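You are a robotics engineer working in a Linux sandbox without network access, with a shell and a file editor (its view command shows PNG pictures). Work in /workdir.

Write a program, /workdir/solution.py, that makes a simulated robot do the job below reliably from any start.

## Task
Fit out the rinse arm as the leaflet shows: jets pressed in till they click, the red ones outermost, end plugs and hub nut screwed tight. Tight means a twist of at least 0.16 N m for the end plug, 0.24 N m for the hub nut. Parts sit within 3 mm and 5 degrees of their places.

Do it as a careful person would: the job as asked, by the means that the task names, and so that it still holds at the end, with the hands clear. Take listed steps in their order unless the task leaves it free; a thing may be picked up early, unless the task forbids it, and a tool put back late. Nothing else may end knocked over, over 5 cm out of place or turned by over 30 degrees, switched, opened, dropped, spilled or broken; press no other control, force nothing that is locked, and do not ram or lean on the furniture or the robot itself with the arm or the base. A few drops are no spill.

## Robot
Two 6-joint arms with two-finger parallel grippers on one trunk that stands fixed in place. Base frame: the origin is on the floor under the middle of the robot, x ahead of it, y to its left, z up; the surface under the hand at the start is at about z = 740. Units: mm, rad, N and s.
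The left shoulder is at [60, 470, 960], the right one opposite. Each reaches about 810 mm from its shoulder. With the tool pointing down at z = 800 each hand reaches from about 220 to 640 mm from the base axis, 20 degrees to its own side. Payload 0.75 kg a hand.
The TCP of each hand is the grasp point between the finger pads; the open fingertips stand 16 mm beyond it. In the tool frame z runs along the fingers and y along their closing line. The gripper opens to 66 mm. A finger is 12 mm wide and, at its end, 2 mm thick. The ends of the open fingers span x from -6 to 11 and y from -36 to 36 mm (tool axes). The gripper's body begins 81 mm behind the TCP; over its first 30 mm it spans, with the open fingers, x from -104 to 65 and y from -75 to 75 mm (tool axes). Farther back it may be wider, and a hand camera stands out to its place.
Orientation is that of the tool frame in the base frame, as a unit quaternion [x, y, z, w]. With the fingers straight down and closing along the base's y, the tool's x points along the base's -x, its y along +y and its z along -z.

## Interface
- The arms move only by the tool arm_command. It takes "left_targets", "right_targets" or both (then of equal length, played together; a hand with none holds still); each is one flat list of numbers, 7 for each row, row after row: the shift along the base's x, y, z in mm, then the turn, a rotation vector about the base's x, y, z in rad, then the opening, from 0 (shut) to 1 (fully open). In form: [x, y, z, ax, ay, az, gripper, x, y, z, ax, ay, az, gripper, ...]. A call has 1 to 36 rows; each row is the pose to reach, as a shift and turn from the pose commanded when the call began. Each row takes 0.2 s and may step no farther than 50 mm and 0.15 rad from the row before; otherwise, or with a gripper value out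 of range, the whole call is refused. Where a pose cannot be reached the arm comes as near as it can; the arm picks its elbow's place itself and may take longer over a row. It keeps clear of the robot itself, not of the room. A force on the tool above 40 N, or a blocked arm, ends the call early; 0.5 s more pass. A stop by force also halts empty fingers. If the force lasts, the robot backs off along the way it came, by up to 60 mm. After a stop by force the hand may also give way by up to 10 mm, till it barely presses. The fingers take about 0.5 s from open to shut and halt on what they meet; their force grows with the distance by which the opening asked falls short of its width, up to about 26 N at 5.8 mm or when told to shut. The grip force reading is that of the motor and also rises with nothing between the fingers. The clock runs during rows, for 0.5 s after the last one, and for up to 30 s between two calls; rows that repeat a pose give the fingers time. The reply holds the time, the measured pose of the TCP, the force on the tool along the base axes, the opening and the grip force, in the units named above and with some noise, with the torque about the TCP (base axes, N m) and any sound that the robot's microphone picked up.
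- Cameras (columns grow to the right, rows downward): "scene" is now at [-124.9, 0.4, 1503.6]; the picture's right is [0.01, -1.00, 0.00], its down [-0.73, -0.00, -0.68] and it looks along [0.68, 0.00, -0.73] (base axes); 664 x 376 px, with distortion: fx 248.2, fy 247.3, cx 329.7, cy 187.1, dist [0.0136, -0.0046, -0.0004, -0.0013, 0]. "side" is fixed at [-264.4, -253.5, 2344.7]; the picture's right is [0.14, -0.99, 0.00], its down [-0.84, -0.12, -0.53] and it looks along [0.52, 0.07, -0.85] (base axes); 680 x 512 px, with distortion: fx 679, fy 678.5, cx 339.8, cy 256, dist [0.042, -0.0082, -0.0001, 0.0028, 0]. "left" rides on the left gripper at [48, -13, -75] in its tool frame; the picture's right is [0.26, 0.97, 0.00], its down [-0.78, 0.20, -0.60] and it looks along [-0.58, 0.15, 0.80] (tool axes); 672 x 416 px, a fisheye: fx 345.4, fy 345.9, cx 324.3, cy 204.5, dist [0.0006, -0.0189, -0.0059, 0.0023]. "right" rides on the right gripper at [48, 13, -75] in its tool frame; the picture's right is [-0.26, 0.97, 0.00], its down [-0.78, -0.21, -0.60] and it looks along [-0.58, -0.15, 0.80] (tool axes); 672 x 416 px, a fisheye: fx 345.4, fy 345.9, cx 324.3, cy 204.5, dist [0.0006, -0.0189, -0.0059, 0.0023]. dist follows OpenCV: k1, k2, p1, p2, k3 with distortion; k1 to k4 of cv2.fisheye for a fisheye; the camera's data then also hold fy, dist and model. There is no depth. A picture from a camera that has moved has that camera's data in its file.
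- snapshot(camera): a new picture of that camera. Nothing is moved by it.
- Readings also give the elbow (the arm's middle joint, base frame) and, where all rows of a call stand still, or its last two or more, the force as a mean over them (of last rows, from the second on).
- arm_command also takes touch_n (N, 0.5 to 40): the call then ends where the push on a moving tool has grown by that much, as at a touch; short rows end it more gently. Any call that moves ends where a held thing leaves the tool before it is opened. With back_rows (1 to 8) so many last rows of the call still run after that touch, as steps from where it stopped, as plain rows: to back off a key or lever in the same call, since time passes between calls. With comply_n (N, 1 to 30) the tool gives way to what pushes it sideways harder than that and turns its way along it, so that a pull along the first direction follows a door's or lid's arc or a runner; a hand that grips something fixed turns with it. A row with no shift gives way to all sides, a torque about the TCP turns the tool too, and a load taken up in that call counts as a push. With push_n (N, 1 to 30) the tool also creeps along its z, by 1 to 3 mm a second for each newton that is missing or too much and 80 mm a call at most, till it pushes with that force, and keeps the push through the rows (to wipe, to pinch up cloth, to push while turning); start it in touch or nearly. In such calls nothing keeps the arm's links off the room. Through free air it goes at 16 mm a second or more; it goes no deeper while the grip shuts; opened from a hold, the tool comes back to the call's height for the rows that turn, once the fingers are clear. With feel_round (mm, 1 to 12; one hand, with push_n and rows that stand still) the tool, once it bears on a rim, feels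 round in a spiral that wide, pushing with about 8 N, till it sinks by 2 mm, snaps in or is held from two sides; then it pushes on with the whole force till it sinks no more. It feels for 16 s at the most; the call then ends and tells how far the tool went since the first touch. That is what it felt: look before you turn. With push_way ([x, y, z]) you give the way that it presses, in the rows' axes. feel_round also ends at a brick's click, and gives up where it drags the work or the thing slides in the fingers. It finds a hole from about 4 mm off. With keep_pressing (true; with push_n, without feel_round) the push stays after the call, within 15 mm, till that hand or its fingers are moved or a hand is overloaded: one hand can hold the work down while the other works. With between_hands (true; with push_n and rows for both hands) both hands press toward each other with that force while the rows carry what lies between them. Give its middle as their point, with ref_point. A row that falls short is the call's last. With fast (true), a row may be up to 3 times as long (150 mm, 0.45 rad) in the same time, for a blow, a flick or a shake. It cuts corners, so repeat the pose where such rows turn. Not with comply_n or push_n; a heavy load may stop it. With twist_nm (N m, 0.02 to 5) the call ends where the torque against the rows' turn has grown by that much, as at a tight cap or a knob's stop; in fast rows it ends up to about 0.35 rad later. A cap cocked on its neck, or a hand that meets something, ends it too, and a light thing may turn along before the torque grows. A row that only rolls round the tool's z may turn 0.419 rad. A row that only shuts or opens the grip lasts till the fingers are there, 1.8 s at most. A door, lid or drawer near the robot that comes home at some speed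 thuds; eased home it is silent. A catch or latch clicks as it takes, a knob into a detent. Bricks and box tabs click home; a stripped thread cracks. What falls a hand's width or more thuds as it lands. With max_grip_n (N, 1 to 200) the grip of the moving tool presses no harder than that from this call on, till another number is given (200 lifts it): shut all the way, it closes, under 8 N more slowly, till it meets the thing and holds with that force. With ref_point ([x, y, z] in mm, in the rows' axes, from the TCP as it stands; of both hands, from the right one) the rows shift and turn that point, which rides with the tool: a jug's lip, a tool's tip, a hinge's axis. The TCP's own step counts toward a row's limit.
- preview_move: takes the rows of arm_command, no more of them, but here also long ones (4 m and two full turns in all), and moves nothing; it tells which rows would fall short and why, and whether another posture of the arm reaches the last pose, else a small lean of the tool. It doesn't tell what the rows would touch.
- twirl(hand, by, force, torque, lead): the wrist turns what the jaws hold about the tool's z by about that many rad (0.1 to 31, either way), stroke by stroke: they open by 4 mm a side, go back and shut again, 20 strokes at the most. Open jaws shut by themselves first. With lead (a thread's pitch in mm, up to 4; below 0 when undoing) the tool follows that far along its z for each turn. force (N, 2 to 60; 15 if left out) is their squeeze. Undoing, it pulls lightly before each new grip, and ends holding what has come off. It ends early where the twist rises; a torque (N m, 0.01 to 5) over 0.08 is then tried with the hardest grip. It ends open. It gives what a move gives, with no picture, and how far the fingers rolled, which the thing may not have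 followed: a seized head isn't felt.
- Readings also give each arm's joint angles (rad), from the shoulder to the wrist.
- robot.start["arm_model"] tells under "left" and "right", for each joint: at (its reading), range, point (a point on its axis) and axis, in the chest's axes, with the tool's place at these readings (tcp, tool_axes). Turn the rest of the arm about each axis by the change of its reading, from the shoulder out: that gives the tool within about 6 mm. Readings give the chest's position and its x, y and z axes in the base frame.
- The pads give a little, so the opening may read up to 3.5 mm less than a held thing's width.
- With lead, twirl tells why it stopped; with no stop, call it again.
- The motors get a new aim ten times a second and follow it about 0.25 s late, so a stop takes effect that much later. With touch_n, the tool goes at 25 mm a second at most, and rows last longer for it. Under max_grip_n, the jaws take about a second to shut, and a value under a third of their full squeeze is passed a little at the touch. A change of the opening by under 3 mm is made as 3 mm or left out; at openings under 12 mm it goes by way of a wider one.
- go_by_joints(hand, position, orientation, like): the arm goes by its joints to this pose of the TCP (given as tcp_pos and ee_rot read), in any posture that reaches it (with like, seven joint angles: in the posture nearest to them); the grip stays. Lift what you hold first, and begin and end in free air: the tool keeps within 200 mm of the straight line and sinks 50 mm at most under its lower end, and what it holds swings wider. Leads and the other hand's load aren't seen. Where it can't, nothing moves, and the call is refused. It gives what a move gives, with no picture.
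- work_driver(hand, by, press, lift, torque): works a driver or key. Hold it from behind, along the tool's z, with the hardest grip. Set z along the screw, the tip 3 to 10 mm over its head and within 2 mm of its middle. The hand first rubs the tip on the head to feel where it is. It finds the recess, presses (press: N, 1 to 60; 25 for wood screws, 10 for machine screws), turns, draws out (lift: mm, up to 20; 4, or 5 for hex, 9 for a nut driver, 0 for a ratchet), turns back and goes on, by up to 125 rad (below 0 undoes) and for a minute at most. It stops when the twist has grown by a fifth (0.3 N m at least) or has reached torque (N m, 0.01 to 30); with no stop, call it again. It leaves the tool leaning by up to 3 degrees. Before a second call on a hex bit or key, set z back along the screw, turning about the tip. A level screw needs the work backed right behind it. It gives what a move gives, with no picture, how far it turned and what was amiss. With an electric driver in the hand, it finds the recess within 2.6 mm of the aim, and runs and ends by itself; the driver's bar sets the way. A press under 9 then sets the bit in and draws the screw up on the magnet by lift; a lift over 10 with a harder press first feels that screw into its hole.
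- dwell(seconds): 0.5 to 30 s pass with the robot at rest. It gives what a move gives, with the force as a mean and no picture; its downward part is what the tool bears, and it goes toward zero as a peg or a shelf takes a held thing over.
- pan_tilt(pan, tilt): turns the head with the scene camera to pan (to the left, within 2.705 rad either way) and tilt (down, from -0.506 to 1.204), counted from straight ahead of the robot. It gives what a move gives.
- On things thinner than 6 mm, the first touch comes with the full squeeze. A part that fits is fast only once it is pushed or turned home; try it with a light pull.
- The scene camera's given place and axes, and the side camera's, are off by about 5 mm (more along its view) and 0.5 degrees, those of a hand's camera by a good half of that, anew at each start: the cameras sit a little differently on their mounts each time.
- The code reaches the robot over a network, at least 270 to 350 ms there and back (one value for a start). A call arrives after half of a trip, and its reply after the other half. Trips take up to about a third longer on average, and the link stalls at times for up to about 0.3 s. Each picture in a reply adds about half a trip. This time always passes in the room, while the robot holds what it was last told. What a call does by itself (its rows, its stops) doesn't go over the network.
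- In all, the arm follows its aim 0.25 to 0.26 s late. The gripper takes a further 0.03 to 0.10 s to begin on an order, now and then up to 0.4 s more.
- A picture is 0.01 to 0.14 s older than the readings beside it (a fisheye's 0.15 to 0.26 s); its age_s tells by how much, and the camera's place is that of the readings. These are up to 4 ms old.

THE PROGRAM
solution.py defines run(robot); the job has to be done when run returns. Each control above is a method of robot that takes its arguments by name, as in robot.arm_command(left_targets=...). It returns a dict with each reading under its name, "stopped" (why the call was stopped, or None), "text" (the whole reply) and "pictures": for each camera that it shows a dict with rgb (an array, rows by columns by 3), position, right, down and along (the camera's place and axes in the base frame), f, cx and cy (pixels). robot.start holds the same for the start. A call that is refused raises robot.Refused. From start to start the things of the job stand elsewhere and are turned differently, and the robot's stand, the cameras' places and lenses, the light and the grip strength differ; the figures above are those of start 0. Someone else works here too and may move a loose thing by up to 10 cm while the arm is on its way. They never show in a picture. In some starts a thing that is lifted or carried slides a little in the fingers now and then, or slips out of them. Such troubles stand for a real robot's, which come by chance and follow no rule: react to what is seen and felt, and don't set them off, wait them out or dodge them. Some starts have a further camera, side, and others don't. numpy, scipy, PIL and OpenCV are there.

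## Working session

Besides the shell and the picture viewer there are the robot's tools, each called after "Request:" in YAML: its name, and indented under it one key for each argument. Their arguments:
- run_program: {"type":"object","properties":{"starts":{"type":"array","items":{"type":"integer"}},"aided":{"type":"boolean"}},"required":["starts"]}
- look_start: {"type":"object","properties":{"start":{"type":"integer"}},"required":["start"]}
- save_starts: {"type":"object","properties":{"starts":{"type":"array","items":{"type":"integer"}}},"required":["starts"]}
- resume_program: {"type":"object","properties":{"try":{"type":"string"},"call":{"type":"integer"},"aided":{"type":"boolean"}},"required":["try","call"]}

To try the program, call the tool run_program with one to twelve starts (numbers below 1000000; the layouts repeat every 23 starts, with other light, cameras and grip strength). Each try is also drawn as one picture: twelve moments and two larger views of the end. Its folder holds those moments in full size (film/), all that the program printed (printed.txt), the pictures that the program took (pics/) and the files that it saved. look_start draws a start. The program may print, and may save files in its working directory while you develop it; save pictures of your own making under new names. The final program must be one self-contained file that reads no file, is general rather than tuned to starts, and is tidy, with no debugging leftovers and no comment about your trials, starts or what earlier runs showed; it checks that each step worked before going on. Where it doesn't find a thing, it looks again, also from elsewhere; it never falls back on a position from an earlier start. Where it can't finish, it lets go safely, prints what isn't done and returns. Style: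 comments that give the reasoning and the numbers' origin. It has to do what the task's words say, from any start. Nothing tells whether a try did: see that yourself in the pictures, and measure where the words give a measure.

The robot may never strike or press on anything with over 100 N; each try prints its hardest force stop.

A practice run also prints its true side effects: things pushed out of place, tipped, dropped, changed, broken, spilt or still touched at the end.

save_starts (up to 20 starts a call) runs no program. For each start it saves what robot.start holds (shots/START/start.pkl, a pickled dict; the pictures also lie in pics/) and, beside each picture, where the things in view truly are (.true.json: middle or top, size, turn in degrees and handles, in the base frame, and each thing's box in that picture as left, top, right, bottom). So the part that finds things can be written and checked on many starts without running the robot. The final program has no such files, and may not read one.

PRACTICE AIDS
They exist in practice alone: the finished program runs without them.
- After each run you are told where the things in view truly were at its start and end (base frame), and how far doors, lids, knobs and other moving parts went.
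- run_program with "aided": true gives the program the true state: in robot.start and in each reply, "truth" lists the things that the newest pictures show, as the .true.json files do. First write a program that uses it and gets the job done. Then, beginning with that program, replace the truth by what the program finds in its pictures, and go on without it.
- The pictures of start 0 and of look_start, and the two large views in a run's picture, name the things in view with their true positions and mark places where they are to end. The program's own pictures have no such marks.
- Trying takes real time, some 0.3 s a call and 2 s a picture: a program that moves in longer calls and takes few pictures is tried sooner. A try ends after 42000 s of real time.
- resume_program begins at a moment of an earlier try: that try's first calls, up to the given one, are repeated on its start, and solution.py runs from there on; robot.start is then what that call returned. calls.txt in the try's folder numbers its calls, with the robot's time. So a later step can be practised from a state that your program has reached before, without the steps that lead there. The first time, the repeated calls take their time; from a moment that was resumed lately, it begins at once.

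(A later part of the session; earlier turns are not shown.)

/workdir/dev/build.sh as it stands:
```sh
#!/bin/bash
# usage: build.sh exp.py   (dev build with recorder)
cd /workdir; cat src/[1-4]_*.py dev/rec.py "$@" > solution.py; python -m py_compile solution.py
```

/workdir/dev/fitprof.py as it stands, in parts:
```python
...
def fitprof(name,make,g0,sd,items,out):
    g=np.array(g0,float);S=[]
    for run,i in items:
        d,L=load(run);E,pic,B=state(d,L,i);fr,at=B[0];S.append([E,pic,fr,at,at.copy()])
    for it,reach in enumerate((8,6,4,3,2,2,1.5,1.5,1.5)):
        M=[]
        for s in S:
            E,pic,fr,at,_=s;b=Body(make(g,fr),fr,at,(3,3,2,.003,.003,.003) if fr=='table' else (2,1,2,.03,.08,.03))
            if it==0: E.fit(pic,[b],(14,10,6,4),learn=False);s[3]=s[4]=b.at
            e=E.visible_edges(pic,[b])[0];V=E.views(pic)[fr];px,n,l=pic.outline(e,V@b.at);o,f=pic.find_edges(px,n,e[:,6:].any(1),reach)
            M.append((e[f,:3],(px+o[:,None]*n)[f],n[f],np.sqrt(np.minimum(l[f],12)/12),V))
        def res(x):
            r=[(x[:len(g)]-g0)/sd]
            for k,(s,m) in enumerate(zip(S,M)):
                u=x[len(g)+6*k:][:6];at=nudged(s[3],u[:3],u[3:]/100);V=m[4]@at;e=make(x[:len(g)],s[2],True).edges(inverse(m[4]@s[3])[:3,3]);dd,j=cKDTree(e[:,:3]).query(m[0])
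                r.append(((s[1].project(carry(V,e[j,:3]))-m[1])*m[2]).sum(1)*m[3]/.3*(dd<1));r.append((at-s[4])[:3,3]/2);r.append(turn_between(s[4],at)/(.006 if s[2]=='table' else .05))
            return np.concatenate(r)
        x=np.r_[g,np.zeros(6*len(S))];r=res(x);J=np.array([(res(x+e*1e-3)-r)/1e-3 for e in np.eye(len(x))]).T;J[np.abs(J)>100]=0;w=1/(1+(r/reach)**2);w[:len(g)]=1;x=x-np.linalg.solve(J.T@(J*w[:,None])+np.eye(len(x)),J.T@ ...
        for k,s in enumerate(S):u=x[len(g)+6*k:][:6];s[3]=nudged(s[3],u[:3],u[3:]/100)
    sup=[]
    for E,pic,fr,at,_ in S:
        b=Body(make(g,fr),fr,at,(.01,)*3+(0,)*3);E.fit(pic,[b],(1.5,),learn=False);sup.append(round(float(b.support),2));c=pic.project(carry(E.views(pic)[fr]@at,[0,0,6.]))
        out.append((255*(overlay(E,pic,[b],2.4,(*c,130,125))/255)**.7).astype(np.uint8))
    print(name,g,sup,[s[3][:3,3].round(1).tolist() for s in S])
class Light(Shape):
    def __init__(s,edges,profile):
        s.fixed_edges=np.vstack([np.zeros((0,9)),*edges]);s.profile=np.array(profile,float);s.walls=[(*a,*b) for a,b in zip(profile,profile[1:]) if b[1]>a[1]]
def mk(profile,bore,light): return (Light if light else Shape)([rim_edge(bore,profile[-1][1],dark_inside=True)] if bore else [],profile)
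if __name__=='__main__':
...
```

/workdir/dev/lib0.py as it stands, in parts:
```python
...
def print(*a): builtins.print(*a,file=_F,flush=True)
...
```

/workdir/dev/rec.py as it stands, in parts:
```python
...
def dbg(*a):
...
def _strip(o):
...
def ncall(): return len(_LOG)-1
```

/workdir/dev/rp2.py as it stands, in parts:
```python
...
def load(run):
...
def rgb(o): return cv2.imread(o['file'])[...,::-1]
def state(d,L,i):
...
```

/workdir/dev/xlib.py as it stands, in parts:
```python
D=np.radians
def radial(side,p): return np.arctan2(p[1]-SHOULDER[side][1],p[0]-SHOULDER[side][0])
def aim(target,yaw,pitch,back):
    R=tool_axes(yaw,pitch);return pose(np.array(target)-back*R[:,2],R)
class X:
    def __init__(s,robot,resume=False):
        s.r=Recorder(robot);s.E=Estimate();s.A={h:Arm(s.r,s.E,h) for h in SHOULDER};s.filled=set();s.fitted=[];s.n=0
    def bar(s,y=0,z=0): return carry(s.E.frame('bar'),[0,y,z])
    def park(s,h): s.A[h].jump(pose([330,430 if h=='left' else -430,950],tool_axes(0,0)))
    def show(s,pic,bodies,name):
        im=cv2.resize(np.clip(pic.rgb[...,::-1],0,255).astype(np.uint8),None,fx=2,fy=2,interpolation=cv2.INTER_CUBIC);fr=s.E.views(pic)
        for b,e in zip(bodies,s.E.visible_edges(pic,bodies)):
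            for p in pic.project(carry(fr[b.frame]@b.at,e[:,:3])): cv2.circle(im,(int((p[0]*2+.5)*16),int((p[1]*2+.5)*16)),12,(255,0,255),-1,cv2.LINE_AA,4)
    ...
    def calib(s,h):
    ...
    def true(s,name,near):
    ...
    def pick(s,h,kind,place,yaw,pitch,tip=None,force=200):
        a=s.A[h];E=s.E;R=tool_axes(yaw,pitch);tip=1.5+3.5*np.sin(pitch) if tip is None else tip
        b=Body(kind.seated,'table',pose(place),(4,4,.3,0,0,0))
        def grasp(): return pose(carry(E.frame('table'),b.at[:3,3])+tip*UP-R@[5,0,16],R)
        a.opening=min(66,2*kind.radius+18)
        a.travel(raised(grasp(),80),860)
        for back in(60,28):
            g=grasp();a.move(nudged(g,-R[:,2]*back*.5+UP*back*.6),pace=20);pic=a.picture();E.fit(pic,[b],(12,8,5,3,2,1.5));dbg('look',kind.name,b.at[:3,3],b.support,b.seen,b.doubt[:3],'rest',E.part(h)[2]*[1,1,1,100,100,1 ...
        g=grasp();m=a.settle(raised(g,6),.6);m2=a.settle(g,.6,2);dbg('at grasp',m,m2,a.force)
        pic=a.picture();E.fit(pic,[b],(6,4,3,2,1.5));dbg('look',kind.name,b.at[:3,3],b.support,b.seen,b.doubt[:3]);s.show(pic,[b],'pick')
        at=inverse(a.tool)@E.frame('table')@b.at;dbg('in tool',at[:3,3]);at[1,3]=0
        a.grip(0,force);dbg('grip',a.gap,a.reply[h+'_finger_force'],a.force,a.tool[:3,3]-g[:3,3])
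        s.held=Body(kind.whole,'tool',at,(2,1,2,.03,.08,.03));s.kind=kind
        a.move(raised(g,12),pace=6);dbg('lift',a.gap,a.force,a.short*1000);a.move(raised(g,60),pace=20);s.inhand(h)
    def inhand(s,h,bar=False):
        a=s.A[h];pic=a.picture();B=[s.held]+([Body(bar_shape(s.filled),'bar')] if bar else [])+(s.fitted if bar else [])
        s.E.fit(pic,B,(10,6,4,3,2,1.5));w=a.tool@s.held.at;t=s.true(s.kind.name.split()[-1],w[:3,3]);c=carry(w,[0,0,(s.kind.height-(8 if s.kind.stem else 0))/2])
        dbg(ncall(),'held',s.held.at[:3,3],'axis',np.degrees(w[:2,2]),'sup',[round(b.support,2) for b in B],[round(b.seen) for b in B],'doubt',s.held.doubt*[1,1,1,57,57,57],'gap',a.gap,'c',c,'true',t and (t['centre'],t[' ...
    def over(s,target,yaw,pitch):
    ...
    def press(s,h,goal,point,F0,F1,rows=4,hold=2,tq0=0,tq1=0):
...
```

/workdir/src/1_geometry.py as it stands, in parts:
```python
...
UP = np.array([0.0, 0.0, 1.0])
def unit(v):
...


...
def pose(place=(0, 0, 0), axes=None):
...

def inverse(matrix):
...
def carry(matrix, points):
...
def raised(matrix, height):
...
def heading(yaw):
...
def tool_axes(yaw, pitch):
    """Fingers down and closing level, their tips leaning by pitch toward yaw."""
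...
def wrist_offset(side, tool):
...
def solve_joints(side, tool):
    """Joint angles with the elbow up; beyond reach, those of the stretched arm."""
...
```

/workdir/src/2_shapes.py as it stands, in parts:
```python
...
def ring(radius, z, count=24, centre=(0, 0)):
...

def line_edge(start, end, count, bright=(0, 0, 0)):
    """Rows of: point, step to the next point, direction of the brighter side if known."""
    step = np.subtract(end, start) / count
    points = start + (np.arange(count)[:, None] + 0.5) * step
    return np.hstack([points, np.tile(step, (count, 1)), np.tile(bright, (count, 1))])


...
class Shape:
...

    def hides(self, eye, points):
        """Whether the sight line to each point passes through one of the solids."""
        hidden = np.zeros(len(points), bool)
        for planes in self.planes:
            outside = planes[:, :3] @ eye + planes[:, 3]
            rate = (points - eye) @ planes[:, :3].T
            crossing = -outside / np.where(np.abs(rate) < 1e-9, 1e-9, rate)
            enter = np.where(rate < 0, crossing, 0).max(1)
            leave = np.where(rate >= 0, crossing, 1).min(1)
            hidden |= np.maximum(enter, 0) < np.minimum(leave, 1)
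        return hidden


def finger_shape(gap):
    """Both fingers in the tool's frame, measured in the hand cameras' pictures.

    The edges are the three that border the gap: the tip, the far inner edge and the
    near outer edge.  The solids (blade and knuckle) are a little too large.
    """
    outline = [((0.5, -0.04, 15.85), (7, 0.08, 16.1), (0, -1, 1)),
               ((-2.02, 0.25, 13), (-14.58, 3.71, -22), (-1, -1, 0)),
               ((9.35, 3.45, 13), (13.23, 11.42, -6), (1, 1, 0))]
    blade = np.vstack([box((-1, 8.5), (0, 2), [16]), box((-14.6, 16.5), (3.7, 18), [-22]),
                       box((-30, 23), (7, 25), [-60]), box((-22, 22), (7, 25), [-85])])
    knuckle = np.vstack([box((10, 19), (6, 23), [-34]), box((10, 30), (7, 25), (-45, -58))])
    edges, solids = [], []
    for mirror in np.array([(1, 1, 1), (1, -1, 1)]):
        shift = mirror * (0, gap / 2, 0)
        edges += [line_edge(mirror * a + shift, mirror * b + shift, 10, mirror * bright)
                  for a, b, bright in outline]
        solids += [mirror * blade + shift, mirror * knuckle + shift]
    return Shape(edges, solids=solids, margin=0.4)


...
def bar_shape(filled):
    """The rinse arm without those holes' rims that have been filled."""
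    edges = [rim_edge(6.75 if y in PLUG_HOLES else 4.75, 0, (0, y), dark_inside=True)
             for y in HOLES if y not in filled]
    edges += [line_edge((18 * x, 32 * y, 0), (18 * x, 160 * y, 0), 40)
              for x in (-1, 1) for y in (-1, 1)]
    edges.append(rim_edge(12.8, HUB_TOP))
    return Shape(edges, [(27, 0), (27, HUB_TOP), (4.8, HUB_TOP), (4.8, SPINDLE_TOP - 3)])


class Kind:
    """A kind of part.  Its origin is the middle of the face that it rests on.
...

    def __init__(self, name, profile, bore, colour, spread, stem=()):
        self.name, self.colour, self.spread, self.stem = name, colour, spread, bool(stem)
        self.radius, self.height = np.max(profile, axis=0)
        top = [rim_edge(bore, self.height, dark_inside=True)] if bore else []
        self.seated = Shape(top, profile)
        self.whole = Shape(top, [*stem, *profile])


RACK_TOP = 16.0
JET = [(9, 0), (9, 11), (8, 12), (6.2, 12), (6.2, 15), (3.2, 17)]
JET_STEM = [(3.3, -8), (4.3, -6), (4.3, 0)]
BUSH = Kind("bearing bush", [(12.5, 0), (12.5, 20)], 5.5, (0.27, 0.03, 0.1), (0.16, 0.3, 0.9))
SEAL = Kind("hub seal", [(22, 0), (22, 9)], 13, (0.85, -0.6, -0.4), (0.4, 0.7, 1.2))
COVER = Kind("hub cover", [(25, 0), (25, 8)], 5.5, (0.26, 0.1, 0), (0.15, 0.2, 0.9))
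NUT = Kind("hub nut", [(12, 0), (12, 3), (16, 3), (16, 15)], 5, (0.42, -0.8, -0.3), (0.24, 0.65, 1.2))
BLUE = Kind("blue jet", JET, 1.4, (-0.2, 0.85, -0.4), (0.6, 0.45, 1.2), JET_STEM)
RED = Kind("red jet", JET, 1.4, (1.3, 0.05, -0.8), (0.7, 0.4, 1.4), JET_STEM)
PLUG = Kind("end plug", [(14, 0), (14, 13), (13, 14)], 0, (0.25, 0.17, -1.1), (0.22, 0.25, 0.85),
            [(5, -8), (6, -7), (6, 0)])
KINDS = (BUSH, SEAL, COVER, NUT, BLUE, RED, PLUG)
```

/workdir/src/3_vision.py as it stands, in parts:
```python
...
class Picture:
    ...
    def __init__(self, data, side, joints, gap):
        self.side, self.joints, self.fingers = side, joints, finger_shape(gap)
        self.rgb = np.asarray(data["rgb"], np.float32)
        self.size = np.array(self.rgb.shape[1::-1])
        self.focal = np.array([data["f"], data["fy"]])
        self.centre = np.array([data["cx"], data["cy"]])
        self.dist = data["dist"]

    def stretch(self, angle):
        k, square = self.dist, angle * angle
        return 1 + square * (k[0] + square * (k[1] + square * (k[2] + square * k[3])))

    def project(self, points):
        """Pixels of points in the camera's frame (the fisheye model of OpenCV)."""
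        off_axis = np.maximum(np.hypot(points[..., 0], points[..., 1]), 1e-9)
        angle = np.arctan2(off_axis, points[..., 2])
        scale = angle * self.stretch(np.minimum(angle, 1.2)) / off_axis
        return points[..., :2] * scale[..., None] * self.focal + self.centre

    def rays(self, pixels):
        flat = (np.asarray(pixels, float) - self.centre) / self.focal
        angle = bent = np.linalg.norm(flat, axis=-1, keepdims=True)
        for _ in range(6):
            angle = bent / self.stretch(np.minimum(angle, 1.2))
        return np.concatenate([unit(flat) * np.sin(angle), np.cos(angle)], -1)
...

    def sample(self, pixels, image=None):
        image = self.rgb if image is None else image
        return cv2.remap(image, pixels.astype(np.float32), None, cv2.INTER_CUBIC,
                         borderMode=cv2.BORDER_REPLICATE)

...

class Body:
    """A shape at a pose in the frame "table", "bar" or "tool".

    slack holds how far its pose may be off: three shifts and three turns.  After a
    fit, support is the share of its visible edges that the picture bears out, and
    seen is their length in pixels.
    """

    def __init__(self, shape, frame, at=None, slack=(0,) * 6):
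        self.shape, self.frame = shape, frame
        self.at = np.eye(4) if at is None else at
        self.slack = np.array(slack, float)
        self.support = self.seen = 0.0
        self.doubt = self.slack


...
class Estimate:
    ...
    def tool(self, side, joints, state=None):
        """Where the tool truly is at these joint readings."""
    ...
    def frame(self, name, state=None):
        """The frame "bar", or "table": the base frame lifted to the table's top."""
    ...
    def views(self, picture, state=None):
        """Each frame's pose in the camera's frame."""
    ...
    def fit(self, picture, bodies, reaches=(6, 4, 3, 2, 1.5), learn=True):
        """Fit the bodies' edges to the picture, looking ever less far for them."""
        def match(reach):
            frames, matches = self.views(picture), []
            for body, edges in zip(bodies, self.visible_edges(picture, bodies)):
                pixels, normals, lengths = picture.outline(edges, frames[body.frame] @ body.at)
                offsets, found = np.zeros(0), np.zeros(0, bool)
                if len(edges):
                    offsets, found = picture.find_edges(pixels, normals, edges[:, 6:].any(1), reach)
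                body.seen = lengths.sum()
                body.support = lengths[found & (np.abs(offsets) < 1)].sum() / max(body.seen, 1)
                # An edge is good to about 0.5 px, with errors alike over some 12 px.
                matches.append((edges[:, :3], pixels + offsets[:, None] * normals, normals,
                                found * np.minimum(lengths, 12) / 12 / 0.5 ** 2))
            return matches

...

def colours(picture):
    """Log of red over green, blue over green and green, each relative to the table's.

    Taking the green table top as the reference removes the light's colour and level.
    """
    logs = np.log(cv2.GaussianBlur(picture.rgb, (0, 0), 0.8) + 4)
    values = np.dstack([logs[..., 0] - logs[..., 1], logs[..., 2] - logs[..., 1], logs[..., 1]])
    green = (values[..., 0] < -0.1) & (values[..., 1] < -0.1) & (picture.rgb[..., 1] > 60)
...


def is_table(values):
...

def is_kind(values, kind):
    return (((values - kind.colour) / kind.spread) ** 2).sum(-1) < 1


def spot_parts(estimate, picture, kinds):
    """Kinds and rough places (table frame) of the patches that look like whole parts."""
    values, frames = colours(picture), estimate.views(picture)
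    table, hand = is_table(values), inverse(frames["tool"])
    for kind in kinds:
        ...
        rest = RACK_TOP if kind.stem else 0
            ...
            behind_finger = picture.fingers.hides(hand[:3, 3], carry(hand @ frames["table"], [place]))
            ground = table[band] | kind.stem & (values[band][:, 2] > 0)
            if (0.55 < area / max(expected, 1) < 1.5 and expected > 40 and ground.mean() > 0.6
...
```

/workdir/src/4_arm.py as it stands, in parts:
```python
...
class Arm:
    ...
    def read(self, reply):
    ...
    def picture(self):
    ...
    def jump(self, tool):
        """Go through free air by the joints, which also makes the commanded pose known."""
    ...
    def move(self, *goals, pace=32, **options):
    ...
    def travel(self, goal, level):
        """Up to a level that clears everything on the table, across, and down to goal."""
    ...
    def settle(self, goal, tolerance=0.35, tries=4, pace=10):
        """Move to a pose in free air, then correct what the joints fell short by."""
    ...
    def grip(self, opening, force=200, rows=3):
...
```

View /tmp/m.png

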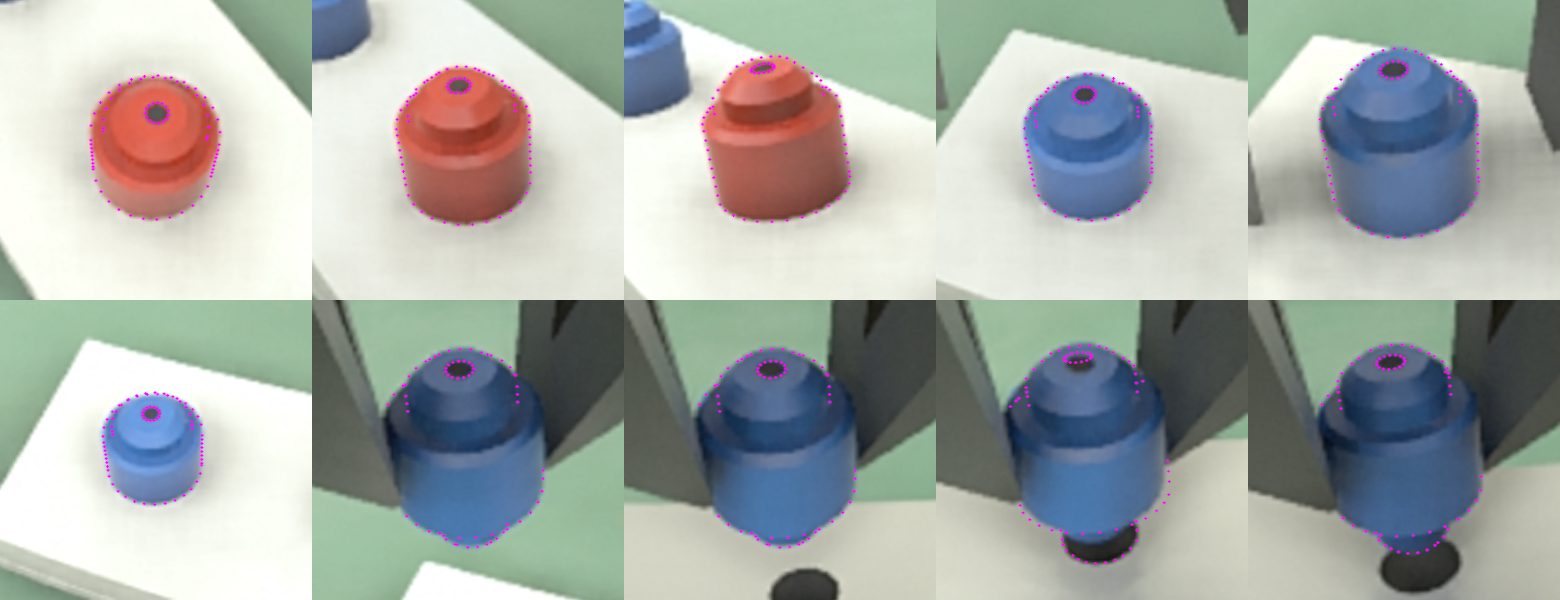

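```bash
cd /workdir/src
python - <<'E'
s=open('2_shapes.py').read()
a=s.index('def line_edge');b=s.index('    def hides')
s=s[:a]+'''# An edge is a table with a row for each short piece of it: a point, the step to the
# next point, the direction out of the thing, and what lies on the inner side.
ANYTHING, DARK, OWN_COLOUR = 0, 1, 2


def line_edge(start, end, count, outward=(0, 0, 0), inside=ANYTHING):
    step = np.subtract(end, start) / count
    points = start + (np.arange(count)[:, None] + 0.5) * step
    return np.hstack([points, np.tile([*step, *outward, inside], (count, 1))])


def rim_edge(radius, z, centre=(0, 0), inside=ANYTHING):
    count = int(12 + 2 * radius)
    outward = ring(1, 0, count)
    step = np.cross(UP, outward) * 2 * np.pi * radius / count
    return np.column_stack([ring(radius, z, count, centre), step, outward, np.full(count, inside)])


class Shape:
    """Edges that are always there, a turned profile of (radius, z), and convex solids."""

    def __init__(self, edges=(), profile=(), solids=(), margin=-0.3, kind=None):
        self.fixed_edges, self.kind = np.vstack([np.zeros((0, 10)), *edges]), kind
        self.profile = np.reshape(profile, (-1, 2)).astype(float)
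        self.walls = [(*a, *b) for a, b in zip(profile, profile[1:]) if b[1] > a[1]]
        self.corners = [np.vstack([ring(r0, z0), ring(r1, z1)]) for r0, z0, r1, z1 in self.walls]
        self.corners += list(solids)
        # A margin under zero keeps a solid from hiding the edges on its own surface.
        self.planes = [np.unique(ConvexHull(c).equations.round(6), axis=0) - [0, 0, 0, margin]
                       for c in self.corners]

    def edges(self, eye):
        """The fixed edges, and the profile's outline as it is seen from eye."""
        rows = [np.zeros((0, 10))]
        bearing, distance = np.arctan2(eye[1], eye[0]), np.hypot(eye[0], eye[1])
        for r0, z0, r1, z1 in self.walls:
            radius_at_eye = r0 + (r1 - r0) * (eye[2] - z0) / (z1 - z0)
            if abs(radius_at_eye) < 0.95 * distance:
                for sign in (-1, 1):
                    out = heading(bearing + sign * np.arccos(radius_at_eye / distance))
                    rows.append(line_edge(r0 * out + z0 * UP, r1 * out + z1 * UP,
                                          int(1 + (z1 - z0) / 1.5), out, OWN_COLOUR))
        # A rim is outline where just one of the two faces that meet in it faces the eye.
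        runs = np.vstack([(1, 0), np.diff(self.profile, axis=0), (-1, 0)])
        for (radius, z), below, above in zip(self.profile, runs, runs[1:]):
            if below[0] * above[1] > below[1] * above[0]:
                rim = rim_edge(radius, z, inside=OWN_COLOUR)
                ahead = rim[:, 6:8] @ eye[:2] - radius
                first, second = (dz * ahead - dr * (eye[2] - z) for dr, dz in (below, above))
                run = unit(below) + unit(above)
                rim[:, 6:9] = rim[:, 6:9] * run[1] - UP * run[0]
                rows.append(rim[first * second < 0])
        outline = np.vstack(rows)
        # What stands before the thing's own body shows too faintly to be of use.
        return np.vstack([self.fixed_edges, outline[~self.hides(eye, 2 * outline[:, :3] - eye)]])

'''+s[b:]
s=s.replace("10, mirror * bright)\n                  for a, b, bright in outline]","10, mirror * outward, DARK)\n                  for a, b, outward in outline]")
s=s.replace("(0, y), dark_inside=True)","(0, y), DARK)")
a=s.index('    def __init__(self, name, profile')
s=s[:a]+'''    def __init__(self, name, profile, bore, colour, spread, stem=()):
        self.name, self.colour, self.spread, self.stem = name, colour, spread, bool(stem)
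        self.radius, self.height = np.max(profile, axis=0)
        top = [rim_edge(bore, self.height, inside=DARK)] if bore else []
        if not stem:
            top.append(rim_edge(self.radius, self.height))
        self.seated = Shape(top, profile, kind=self)
        self.whole = Shape(top, [*stem, *profile], kind=self)


RACK_TOP = 16.0
JET = [(9, 0), (9, 11.2), (8.2, 12), (5.9, 12), (5.9, 15.2), (3.7, 17.4)]
JET_STEM = [(3.6, -7.8), (4.4, -6.6), (4.4, 0)]
BUSH = Kind("bearing bush", [(12.4, 0), (12.4, 20)], 5.45, (0.27, 0.03, 0.1), (0.16, 0.3, 0.9))
SEAL = Kind("hub seal", [(22, 0), (22, 9)], 12.9, (0.85, -0.6, -0.4), (0.4, 0.7, 1.2))
COVER = Kind("hub cover", [(25, 0), (25, 8)], 5.45, (0.26, 0.1, 0), (0.15, 0.2, 0.9))
NUT = Kind("hub nut", [(11, 0), (11, 3.9), (16.1, 3.9), (16.1, 15)], 5.2,
           (0.42, -0.8, -0.3), (0.24, 0.65, 1.2))
BLUE = Kind("blue jet", JET, 1.5, (-0.2, 0.85, -0.4), (0.6, 0.45, 1.2), JET_STEM)
RED = Kind("red jet", JET, 1.5, (1.3, 0.05, -0.8), (0.7, 0.4, 1.4), JET_STEM)
PLUG = Kind("end plug", [(14.2, 0), (14.2, 11.8), (13, 13.4)], 0,
            (0.25, 0.17, -1.1), (0.22, 0.25, 0.85), [(5, -8), (6, -7), (6, 0)])
KINDS = (BUSH, SEAL, COVER, NUT, BLUE, RED, PLUG)


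'''
open('2_shapes.py','w').write(s)
s=open('3_vision.py').read()
a=s.index('def colours');b=s.index('def spot_parts')
s=s[:a]+s[b:]
s=s.replace('''        self.dist = data["dist"]
''','''        self.dist = data["dist"]
        # Colours are logs of red over green, blue over green and green.  Taking the
        # green table top as their zero removes the light's tint and level.
        red, green, blue = np.log(cv2.GaussianBlur(self.rgb, (0, 0), 0.8) + 4).transpose(2, 0, 1)
        self.colours = np.dstack([red - green, blue - green, green])
        greenish = (self.colours[..., :2].max(2) < -0.1) & (self.rgb[..., 1] > 60)
        if greenish.any():
            self.colours -= np.median(self.colours[greenish], axis=0)
        self.table = (np.abs(self.colours[..., :2]).max(2) < 0.11) & (self.colours[..., 2] > -0.75)
        self.likenesses = {None: np.zeros_like(green)}

    def likeness(self, kind):
        """For each pixel, near 1 if it has the kind's colour and near 0 if not."""
        if kind not in self.likenesses:
            distance = (((self.colours - kind.colour) / kind.spread) ** 2).sum(2)
            self.likenesses[kind] = np.float32(1 / (1 + distance ** 3))
        return self.likenesses[kind]
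''')
a=s.index('    def sample(');b=s.index('class Body')
s=s[:a]+'''    def across(self, image, pixels, normals, steps):
        """The image's values at these distances along the normals."""
        places = np.float32(pixels[:, None] + steps[:, None] * normals[:, None])
        return cv2.remap(image, places, None, cv2.INTER_CUBIC, borderMode=cv2.BORDER_REPLICATE)

    def outline(self, edges, view):
        """Pixels, outward normals and lengths in pixels of edge pieces."""
        pixels = self.project(carry(view, edges[:, :3]))
        along = 10 * (self.project(carry(view, edges[:, :3] + 0.1 * edges[:, 3:6])) - pixels)
        normals = unit(along[:, ::-1] * (-1, 1))
        outward = self.project(carry(view, edges[:, :3] + 0.1 * edges[:, 6:9])) - pixels
        normals[(normals * outward).sum(1) < 0] *= -1
        return pixels, normals, np.linalg.norm(along, axis=1)

    def find_edges(self, pixels, normals, inside, kind, reach):
        """Offset along each normal to the likeliest edge nearby, and whether there is one."""
        steps = np.arange(-reach - 1, reach + 1.01, 0.25)
        slope = 4 * ndimage.gaussian_filter1d(self.across(self.rgb, pixels, normals, steps),
                                              2.5, axis=1, order=1, mode="nearest")
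        strength = np.where(inside[:, None] == DARK, np.maximum(slope.sum(2), 0) / np.sqrt(3),
                            np.linalg.norm(slope, axis=2))
        peaks = np.zeros_like(strength)
        middle = strength[:, 3:-3]
        peaks[:, 3:-3] = middle * (middle >= strength[:, 2:-4]) * (middle >= strength[:, 4:-2])
        inner, outer = (self.across(self.likeness(kind), pixels, normals, steps + away)
                        for away in (-2.5, 2.5))
        fitting = np.where(inside[:, None] == OWN_COLOUR, 0.2 + np.maximum(inner - outer, 0), 1)
        merit = np.sqrt(peaks) * fitting * np.exp(-(steps / reach) ** 2)
        rows, best = np.arange(len(pixels)), merit.argmax(1).clip(1, len(steps) - 2)
        before, at, after = (strength[rows, best + k] for k in (-1, 0, 1))
        vertex = 0.5 * (before - after) / np.minimum(before - 2 * at + after, -1e-6)
        # Grain alone gives slopes of up to about 6 grey levels a pixel.
        return steps[best] + 0.25 * vertex.clip(-1, 1), peaks[rows, best] > 8


'''+s[b:]
s=s.replace("picture.find_edges(pixels, normals, edges[:, 6:].any(1), reach)","picture.find_edges(\n                        pixels, normals, edges[:, 9], body.shape.kind, reach)")
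s=s.replace('''    values, frames = colours(picture), estimate.views(picture)
    table, hand = is_table(values), inverse(frames["tool"])''','''    frames = estimate.views(picture)
    hand = inverse(frames["tool"])''').replace("is_kind(values, kind)","picture.likeness(kind) > 0.5").replace("table[band] | kind.stem & (values[band][:, 2] > 0)","picture.table[band] | kind.stem & (picture.colours[band][:, 2] > 0)")
open('3_vision.py','w').write(s)
E
cd ../dev; sed -i "s/e\[:,6:\].any(1),reach/e[:,9],None,reach/; s/dark_inside=True/inside=DARK/; s/np.zeros((0,9))/np.zeros((0,10))/; s/s.profile=np.array(profile,float);/s.planes=[];s.profile=np.array(profile,float);/" fitprof.py
cat > t3.py <<'E'
from fitprof import *
out=[]
fitprof('jet',lambda g,fr,l=False:mk([(g[0],0),(g[0],g[1]),(g[2],g[3]),(g[4],g[3]),(g[4],g[5]),(g[6],g[7])],g[8],l),[9.01,11.2,8.2,12.01,5.9,15.1,3.7,17.4,1.55],np.array([.05,.3,.3,.1,.2,.4,.5,.5,.3]),[('010',12),('010',14),('010',16),('008',15),('008',19),('008',13)],out)
d,L=load('008');at=None
for i in(19,23,25,28,35,41):
    E,pic,B=state(d,L,i)
    if i==19:
        b=Body(BLUE.seated,'table',B[0][1],(4,4,.3,0,0,0));E.fit(pic,[b]);at=inverse(E.tool('right',pic.joints))@E.frame('table')@b.at;at[1,3]=0;print(at[:3,3],b.support);continue
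    b=Body(BLUE.whole,'tool',at,(2,1,2,.03,.08,.03));E.fit(pic,[b],(10,6,4,3,2,1.5),learn=False);at=b.at;w=E.tool('right',pic.joints)@at;print(i,at[:3,3],np.degrees(w[:2,2]),round(b.support,2),b.doubt*[1,1,1,57,57,57])
E
python t3.py 2>&1 | tail -8 | cut -c1-300
```

```text
jet [ 8.96 11.34  8.4  12.04  6.1  15.18  3.93 17.52  1.52] [0.93, 1.0, 0.98, 1.0, 0.95, 1.0] [[396.1, -331.7, 14.6], [396.3, -330.8, 14.5], [396.6, -330.0, 14.7], [399.7, -238.8, 16.3], [400.1, -238.4, 16.8], [400.4, -238.6, 15.3]]
[ 6.61  0.   18.48] 0.9489223193663321
23 [ 7.32 -0.12 17.57] [1.38 0.52] 0.94 [0.18 0.11 0.41 0.8  0.78 1.61]
25 [ 7.34 -0.11 17.5 ] [-1.44 -4.7 ] 0.94 [0.18 0.11 0.41 0.81 0.79 1.61]
28 [ 7.44 -0.01 17.37] [ 0.55 -4.44] 0.96 [0.19 0.12 0.42 0.8  0.76 1.61]
35 [ 7.81 -0.13 16.23] [-0.15 -4.35] 0.92 [0.19 0.11 0.4  0.84 0.86 1.58]
41 [ 5.51  0.02 16.54] [-9.95 -8.48] 0.19 [0.36 0.2  0.84 1.31 1.43 1.66]
```

```bash
cd /workdir/src; sed -i 's/^JET = .*/JET = [(9, 0), (9, 11.4), (8.4, 12), (6.1, 12), (6.1, 15.2), (3.9, 17.5)]/' 2_shapes.py
cd ../dev; python - <<'E'
s=open('xlib.py').read()
s=s.replace("class X:","""def strain(side,tool):
    q=solve_joints(side,tool);reach=np.linalg.norm(wrist_offset(side,tool))
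    return max(reach-570,0)**2/15**2+max(.5-q[4],0)**2/.2**2+max(abs(q[3])-1.5,0)**2/.8**2+max(abs(q[5])-2,0)**2/.7**2
def best_yaw(side,p,pitch):
    r=radial(side,p);ys=r+D(np.arange(-100,101,5));c=[strain(side,aim(p,y,pitch,16))+.1*(y-r)**2 for y in ys];dbg('yaw',np.degrees(ys[np.argmin(c)]-r),min(c));return ys[np.argmin(c)]
class X:""")
s=s.replace("[round(b.support,2) for b in B]","np.array([b.support for b in B])").replace("R=tool_axes(yaw,pitch);tip=","yaw=best_yaw(h,np.add(place,[0,0,740]),pitch) if yaw is None else yaw;R=tool_axes(yaw,pitch);tip=")
open('xlib.py','w').write(s)
E
cat > e1.py <<'E'
def run(robot):
    s=X(robot);s.park('left');s.A['right'].jump(pose([420,-200,980],tool_axes(D(10),D(30))));s.calib('right');a=s.A['right']
    for kind,place,y,pitch in((BLUE,[398,-239,16],-95,15),(BLUE,[396,-284,16],95,30),(RED,[394,-329,16],135,38)):
        pitch=D(pitch);s.pick('right',kind,place,None,pitch)
        yaw=radial('right',s.bar(y))
        a.travel(s.over(s.bar(y,24),yaw,pitch),860);s.inhand('right',True)
        dbg('settle',a.settle(s.over(s.bar(y,10),yaw,pitch)),a.force,a.joints)
        for z in(7,5,3,1):
            g=s.over(s.bar(y,z),yaw,pitch);a.move(g,pace=1.5);dbg(ncall(),z,a.tool[:3,3]-g[:3,3],a.force,a.torque)
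        s.inhand('right',True);g=s.over(s.bar(y,0),yaw,pitch)
        for f in range(3,25,3):
            if s.press('right',g,s.bar(y,0),f-3,f) or 'click' in a.reply['text']: break
        s.inhand('right',True);a.move(g);a.grip(34);a.move(raised(g,40),pace=10);pic=a.picture();dbg(s.true('jet',s.bar(y)))
        s.filled.add(y);s.fitted.append(Body(kind.seated,'bar',pose([0,y,0])))
E
./build.sh dev/xlib.py dev/e1.py
```

```text
(no output)
```

Request:
run_program:
  starts: [0]
  aided: true

```text
start 0: the program ran to its end; ended at 256 s after 129 calls; force stops 3, the hardest at 41 N; side effects: none; picture: runs/011_start0/film.png
truly, at the start (base frame, mm): bearing bush middle [490.0, 129.0, 750.0], turned -87.0 degrees; hub seal middle [687.0, 166.0, 744.0], turned -125.0 degrees; hub cover middle [687.0, -425.0, 744.0], turned -95.0 degrees; red drive jet middle [386.0, -105.0, 760.0], turned -88.0 degrees; blue fan jet middle [384.0, -60.0, 760.0], turned -88.0 degrees; blue fan jet middle [388.0, -150.0, 760.0], turned -88.0 degrees; blue fan jet middle [396.0, -284.0, 760.0], turned -93.0 degrees; blue fan jet middle [398.0, -239.0, 760.0], turned -93.0 degrees; red drive jet middle [394.0, -329.0, 760.0], turned -93.0 degrees; end plug middle [382.0, -5.0, 759.0], turned -88.0 degrees; end plug middle [391.0, -384.0, 759.0], turned -93.0 degrees; hub nut middle [599.0, -435.0, 747.0], turned -127.0 degrees; left jet rack middle [385.0, -75.0, 748.0], turned -88.0 degrees; right jet rack middle [395.0, -314.0, 748.0], turned -93.0 degrees; rinse arm middle [585.0, -150.0, 785.0], turned -90.0 degrees
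truly, at the end (base frame, mm): bearing bush middle [490.0, 129.0, 750.0], turned -87.0 degrees; hub seal middle [687.0, 166.0, 744.0], turned -125.0 degrees; hub cover middle [687.0, -425.0, 744.0], turned -95.0 degrees; red drive jet middle [386.0, -105.0, 760.0], turned -88.0 degrees; blue fan jet middle [384.0, -60.0, 760.0], turned -88.0 degrees; blue fan jet middle [388.0, -150.0, 760.0], turned -88.0 degrees; blue fan jet middle [585.0, -54.0, 779.0], turned -91.0 degrees; blue fan jet middle [586.0, -244.0, 779.0], turned -59.0 degrees; red drive jet middle [585.0, -14.0, 779.0], turned 6.0 degrees; end plug middle [382.0, -5.0, 759.0], turned -88.0 degrees; end plug middle [391.0, -384.0, 759.0], turned -92.0 degrees; hub nut middle [599.0, -435.0, 747.0], turned -127.0 degrees; rinse arm middle [586.0, -149.0, 785.0], turned -90.0 degrees; left jet rack middle [385.0, -75.0, 748.0], turned -88.0 degrees; leaflet middle [846.0, -74.0, 873.0], turned -92.0 degrees; right jet rack middle [393.0, -315.0, 748.0], turned -93.0 degrees
```

```bash
cd /workdir/runs/011_start0; grep -v -e '^calib' -e '^look' log.txt | cut -c1-215
```

```text
yaw -40.0 0.05
at grasp [-0.52  0.04 -0.03] [ 0.53 -0.31  0.66] [-4.8 -3.9  4.4]
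in tool [ 7.3  -0.93 18.03]
grip 16.6 26.0 [-2.3 -0.9  3.9] [1.38 0.24 0.46]
lift 16.6 [ 6.1  4.7 -6.4] [-0.3   1.86 -5.87  5.05  5.52 -9.27]
25 held [ 7.9  -0.21 17.87] axis [ 1.25 -0.53] sup [0.91] [221] doubt [0.17 0.12 0.4  0.76 0.72 1.66] gap 16.6 c [ 395.68 -240.37  816.15] true ([395.0, -240.0, 818.0], 0) rest [-0.09 -0.11  0.39 -0.02 -0.05  0.01]
27 held [ 7.94 -0.26 17.78] axis [-0.84  0.23] sup [0.98 0.85] [221, 1483] doubt [0.17 0.11 0.39 0.73 0.69 1.65] gap 16.6 c [ 586.63 -246.61  800.62] true ([585.0, -247.0, 804.0], 1) rest [-0.11  0.02 -0.03  0.07 -0
settle [-0.35 -0.07  0.39] [-7.2 -3.9  3. ] [ 0.4   0.77  1.28  0.02  0.82 -0.01]
32 7 [ 0.01  0.3  -1.02] [-11.5  -4.8   2.4] [-0.08  0.01  0.03]
33 5 [0.39 0.36 0.48] [1.6 0.6 1.5] [ 0.01 -0.13  0.03]
34 3 [-0.2  -0.49 -0.8 ] [-4.4 -2.1  3.1] [ 0.01  0.1  -0.03]
35 1 [ 0.63  0.25 -0.81] [-14.   -5.5   1.7] [ 0.03 -0.21  0.01]
36 held [ 7.84 -0.23 17.84] axis [-0.06 -0.3 ] sup [0.92 0.85] [221, 1179] doubt [0.17 0.12 0.4  0.76 0.76 1.65] gap 16.6 c [ 586.4  -243.78  777.27] true ([585.0, -245.0, 780.0], 1) rest [ 0.27 -0.05 -0.27  0.01 -0
37 press 3 None d [ 0.73 -0.2  -0.73] [-0.02 -0.01  0.12] F [4.  2.3 9.3] [ 0.13 -0.21 -0.02] gap 16.6
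   >> 38 heard: snap
38 press 6 None d [ 1.07 -0.2  -1.34] [ 0.06 -0.21  0.12] F [ 9.   3.2 12. ] [-0.03  0.18 -0.05] gap 16.6
39 press 9 None d [ 1.2  -0.26 -1.39] [-0.03 -0.27  0.02] F [10.6  4.3 17.7] [ 0.05  0.27 -0.01] gap 16.6
40 press 12 None d [ 1.29 -0.18 -1.52] [-0.04 -0.33  0.05] F [11.1  4.  24.6] [ 0.04  0.36 -0.07] gap 16.6
41 press 15 None d [ 1.18 -0.32 -1.49] [ 0.08 -0.21  0.02] F [ 4.1  3.  26.7] [ 0.16 -0.13 -0.07] gap 16.6
42 press 18 None d [ 1.19 -0.37 -1.58] [-0.05 -0.26  0.03] F [ 3.8  1.8 33.5] [ 0.07 -0.09  0.  ] gap 16.6
43 press 21 None d [ 1.28 -0.38 -1.75] [-0.12 -0.29  0.01] F [ 5.1  0.9 38.7] [ 0.21  0.07 -0.07] gap 16.6
   >> 44 stopped in row 2 (right hand): the force on the tool passed its limit at 41 N (the readings are from after the stop); the commanded pose is now the measured one
44 press 24 stopped in row 2 (right hand): the force on the tool passed its limit at 41 N (the readings are from after the stop); the commanded pose is now the measured one d [ 1.07 -0.08 -1.49] [-0.01 -0.25 -0.13] 
45 held [ 7.59 -0.23 17.78] axis [-0.24  0.05] sup [0.97 0.83] [221, 1170] doubt [0.17 0.12 0.4  0.75 0.79 1.65] gap 16.4 c [ 586.2  -243.98  775.93] true ([585.0, -245.0, 779.0], 1) rest [ 0.19 -0.02 -0.25  0.   -0
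{'name': 'blue fan jet', 'centre': [585.0, -245.0, 779.0], 'size': [18.0, 18.0, 25.0], 'yaw': -59.0, 'tilt': 0, 'foot_top_z': [766.0, 791.0]}
yaw 45.0 0.1
at grasp [-0.04  2.17  6.77] [0.79 2.07 5.8 ] [1.9 0.5 4.2]
in tool [11.4   0.2  22.05]
grip 16.4 25.8 [-3.2  0.   3.6] [0.31 1.71 4.86]
lift 16.4 [ 4.7  1.8 -6.2] [  1.17  13.57   2.33  16.95 -17.54 -18.94]
65 held [11.04 -0.2  21.31] axis [ 0.01 -0.45] sup [0.99] [220] doubt [0.17 0.1  0.38 0.98 0.87 1.49] gap 16.4 c [ 398.88 -281.43  822.53] true ([397.0, -282.0, 824.0], 0) rest [-0.05 -0.11  0.48  0.01 -0.08 -0.02]
67 held [11.01 -0.25 21.42] axis [-1.28 -0.56] sup [0.96 0.99 0.  ] [219, 853, 0] doubt [0.17 0.1  0.4  0.98 0.89 1.5 ] gap 16.4 c [590.29 -51.78 811.61] true ([589.0, -53.0, 815.0], 2) rest [ 0.02  0.42 -0.32  0.06
settle [0.84 0.73 1.66] [-0.4 -0.7  1.7] [ 0.66  0.97  0.93  0.03  0.71 -0.02]
72 7 [1.21 0.38 2.88] [1.4 0.3 2.1] [-0.09  0.12  0.  ]
73 5 [1.35 0.72 3.98] [0.7 0.5 3.1] [-0.14  0.2   0.  ]
74 3 [1.16 0.45 2.26] [-5.7 -4.9  3.1] [-0.11  0.18 -0.02]
75 1 [0.6  0.33 1.  ] [1.2 1.1 2.2] [-0.12  0.06  0.06]
76 held [11.07 -0.24 21.28] axis [-0.47 -0.23] sup [0.79 0.88 0.  ] [220, 1021, 0] doubt [0.21 0.11 0.39 1.03 1.37 1.51] gap 16.6 c [585.3  -54.4  778.54] true ([584.0, -56.0, 782.0], 1) rest [ 0.12  0.36 -0.25  0.0
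77 press 3 None d [0.71 0.06 0.36] [ 0.05 -0.08  0.22] F [-0.7 -0.3  4.6] [-0.06 -0.02  0.04] gap 16.6
78 press 6 None d [0.71 0.02 0.18] [-0.19 -0.24  0.38] F [5.4 4.4 8.7] [-0.07  0.14  0.  ] gap 16.6
79 press 9 None d [ 0.71  0.14 -0.05] [-0.43 -0.44  0.49] F [ 7.4  5.  14.7] [0.   0.13 0.01] gap 16.4
   >> 80 heard: snap
80 press 12 None d [ 0.87  0.21 -1.37] [-0.18 -0.57  0.5 ] F [19.8 15.1 15.9] [0.01 0.05 0.01] gap 16.4
81 press 15 None d [-0.88 -1.04 -4.48] [-0.75 -0.15  0.62] F [ 8.6  6.1 18.6] [ 0.2  -0.43  0.1 ] gap 16.4
82 press 18 None d [-1.12 -1.37 -5.36] [-0.69  0.04  0.44] F [ 6.2  5.1 24.3] [ 0.31 -0.09  0.  ] gap 16.4
83 press 21 None d [-1.06 -1.4  -5.44] [-0.64  0.08  0.3 ] F [14.5 12.7 31.1] [ 0.09  0.07 -0.01] gap 16.4
   >> 84 stopped in row 4 (right hand): the force on the tool passed its limit at 40 N (the readings are from after the stop); the commanded pose is now the measured one
84 press 24 stopped in row 4 (right hand): the force on the tool passed its limit at 40 N (the readings are from after the stop); the commanded pose is now the measured one d [-1.07 -1.28 -5.34] [-0.55  0.13  0.13] 
85 held [10.83  0.78 19.17] axis [3.71 2.66] sup [0.22 0.83 0.  ] [253, 946, 0] doubt [0.43 0.24 0.65 1.52 3.23 1.63] gap 16.4 c [582.3  -55.66 772.95] true ([584.0, -55.0, 779.0], 0) rest [ 0.1   0.33 -0.24  0.1  -
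{'name': 'blue fan jet', 'centre': [584.0, -55.0, 779.0], 'size': [18.0, 18.0, 25.0], 'yaw': -91.0, 'tilt': 0, 'foot_top_z': [766.0, 791.0]}
yaw -65.0 0.53
at grasp [ 3.27  0.05 12.61] [ 2.41 -2.    9.69] [-2.2  0.2  2.7]
in tool [15.94  0.68 23.54]
grip 16.4 26.3 [-1.2 -0.1  4.4] [ 2.81 -2.2   9.14]
lift 16.4 [ 5.1  5.3 -6.8] [ -0.07  16.03  12.59 -18.4  -44.55  29.72]
105 held [16.16 -0.18 22.88] axis [0.31 0.36] sup [0.95] [255] doubt [0.15 0.09 0.33 1.15 0.94 1.36] gap 16.4 c [ 393.15 -331.62  819.41] true ([391.0, -331.0, 822.0], 0) rest [-0.11 -0.02  0.31 -0.04 -0.07 -0.  ]
107 held [16.16 -0.18 23.  ] axis [-1.47 -1.24] sup [0.97 1.   0.   0.94] [255, 350, 0, 91] doubt [0.14 0.09 0.34 1.15 0.91 1.35] gap 16.2 c [589.12 -10.05 817.37] true ([588.0, -12.0, 821.0], 2) rest [ 0.17  0.32 -
settle [0.66 0.32 5.87] [-0.3 -0.1  2.6] [ 0.71  0.98  0.95 -0.    0.52  0.01]
112 7 [1.1  2.47 5.36] [-12.2  -9.5   3.5] [-0.18  0.13  0.01]
113 5 [2.01 2.33 6.22] [3.4 3.1 3. ] [-0.13  0.21 -0.03]
114 3 [1.43 1.6  5.51] [3.3 4.1 2.6] [-0.19  0.12  0.06]
115 1 [0.89 0.15 5.16] [-0.3  0.5  4. ] [-0.15  0.12  0.02]
116 held [16.23 -0.16 22.84] axis [-0.44 -0.62] sup [0.96 0.97 0.   0.9 ] [255, 798, 0, 294] doubt [0.14 0.09 0.33 1.15 0.9  1.36] gap 16.2 c [584.73 -14.74 782.06] true ([584.0, -16.0, 785.0], 0) rest [-0.05  0.27 
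117 press 3 None d [-0.24 -0.28  1.15] [-0.31 -0.08  0.06] F [-5.1 -5.2  3.7] [-0.14  0.09  0.01] gap 16.0
118 press 6 None d [-0.22 -0.39  0.61] [-0.39 -0.11  0.08] F [-4.3 -3.7  6.3] [ 0.28 -0.19  0.03] gap 16.0
119 press 9 None d [-0.03  0.02 -0.09] [-0.39 -0.5   0.68] F [13.3 12.  11.9] [-0.18  0.06  0.02] gap 16.0
   >> 120 heard: snap
120 press 12 None d [-0.03  0.03 -0.18] [-0.47 -0.57  0.74] F [10.7  8.3 15.5] [-0.02 -0.03  0.04] gap 16.0
121 press 15 None d [ 0.15  0.18 -0.52] [-0.52 -0.71  0.81] F [10.6 11.1 20.5] [-0.09 -0.13  0.05] gap 16.0
122 press 18 None d [-2.9  -3.04 -9.09] [-1.4   0.31  0.29] F [11.3  9.2 24.9] [ 0.25 -0.21  0.05] gap 16.6
123 press 21 None d [-2.9  -3.21 -9.3 ] [-0.97  0.71  0.05] F [12.3 10.3 28.1] [ 0.42 -0.36  0.01] gap 16.6
   >> 124 stopped in row 4 (right hand): the force on the tool passed its limit at 40 N (the readings are from after the stop); the commanded pose is now the measured one
124 press 24 stopped in row 4 (right hand): the force on the tool passed its limit at 40 N (the readings are from after the stop); the commanded pose is now the measured one d [-2.89 -3.04 -9.23] [-0.82  0.75 -0.16]
125 held [15.18 -0.39 23.02] axis [2.04 1.79] sup [0.11 0.88 0.   0.93] [256, 731, 0, 296] doubt [0.72 0.27 1.08 1.59 3.82 1.63] gap 16.6 c [581.81 -17.64 767.18] true ([585.0, -15.0, 779.0], 0) rest [-0.16  0.27  0
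{'name': 'red drive jet', 'centre': [585.0, -14.0, 779.0], 'size': [18.0, 18.0, 25.0], 'yaw': 6.0, 'tilt': 0, 'foot_top_z': [766.0, 791.0]}
```

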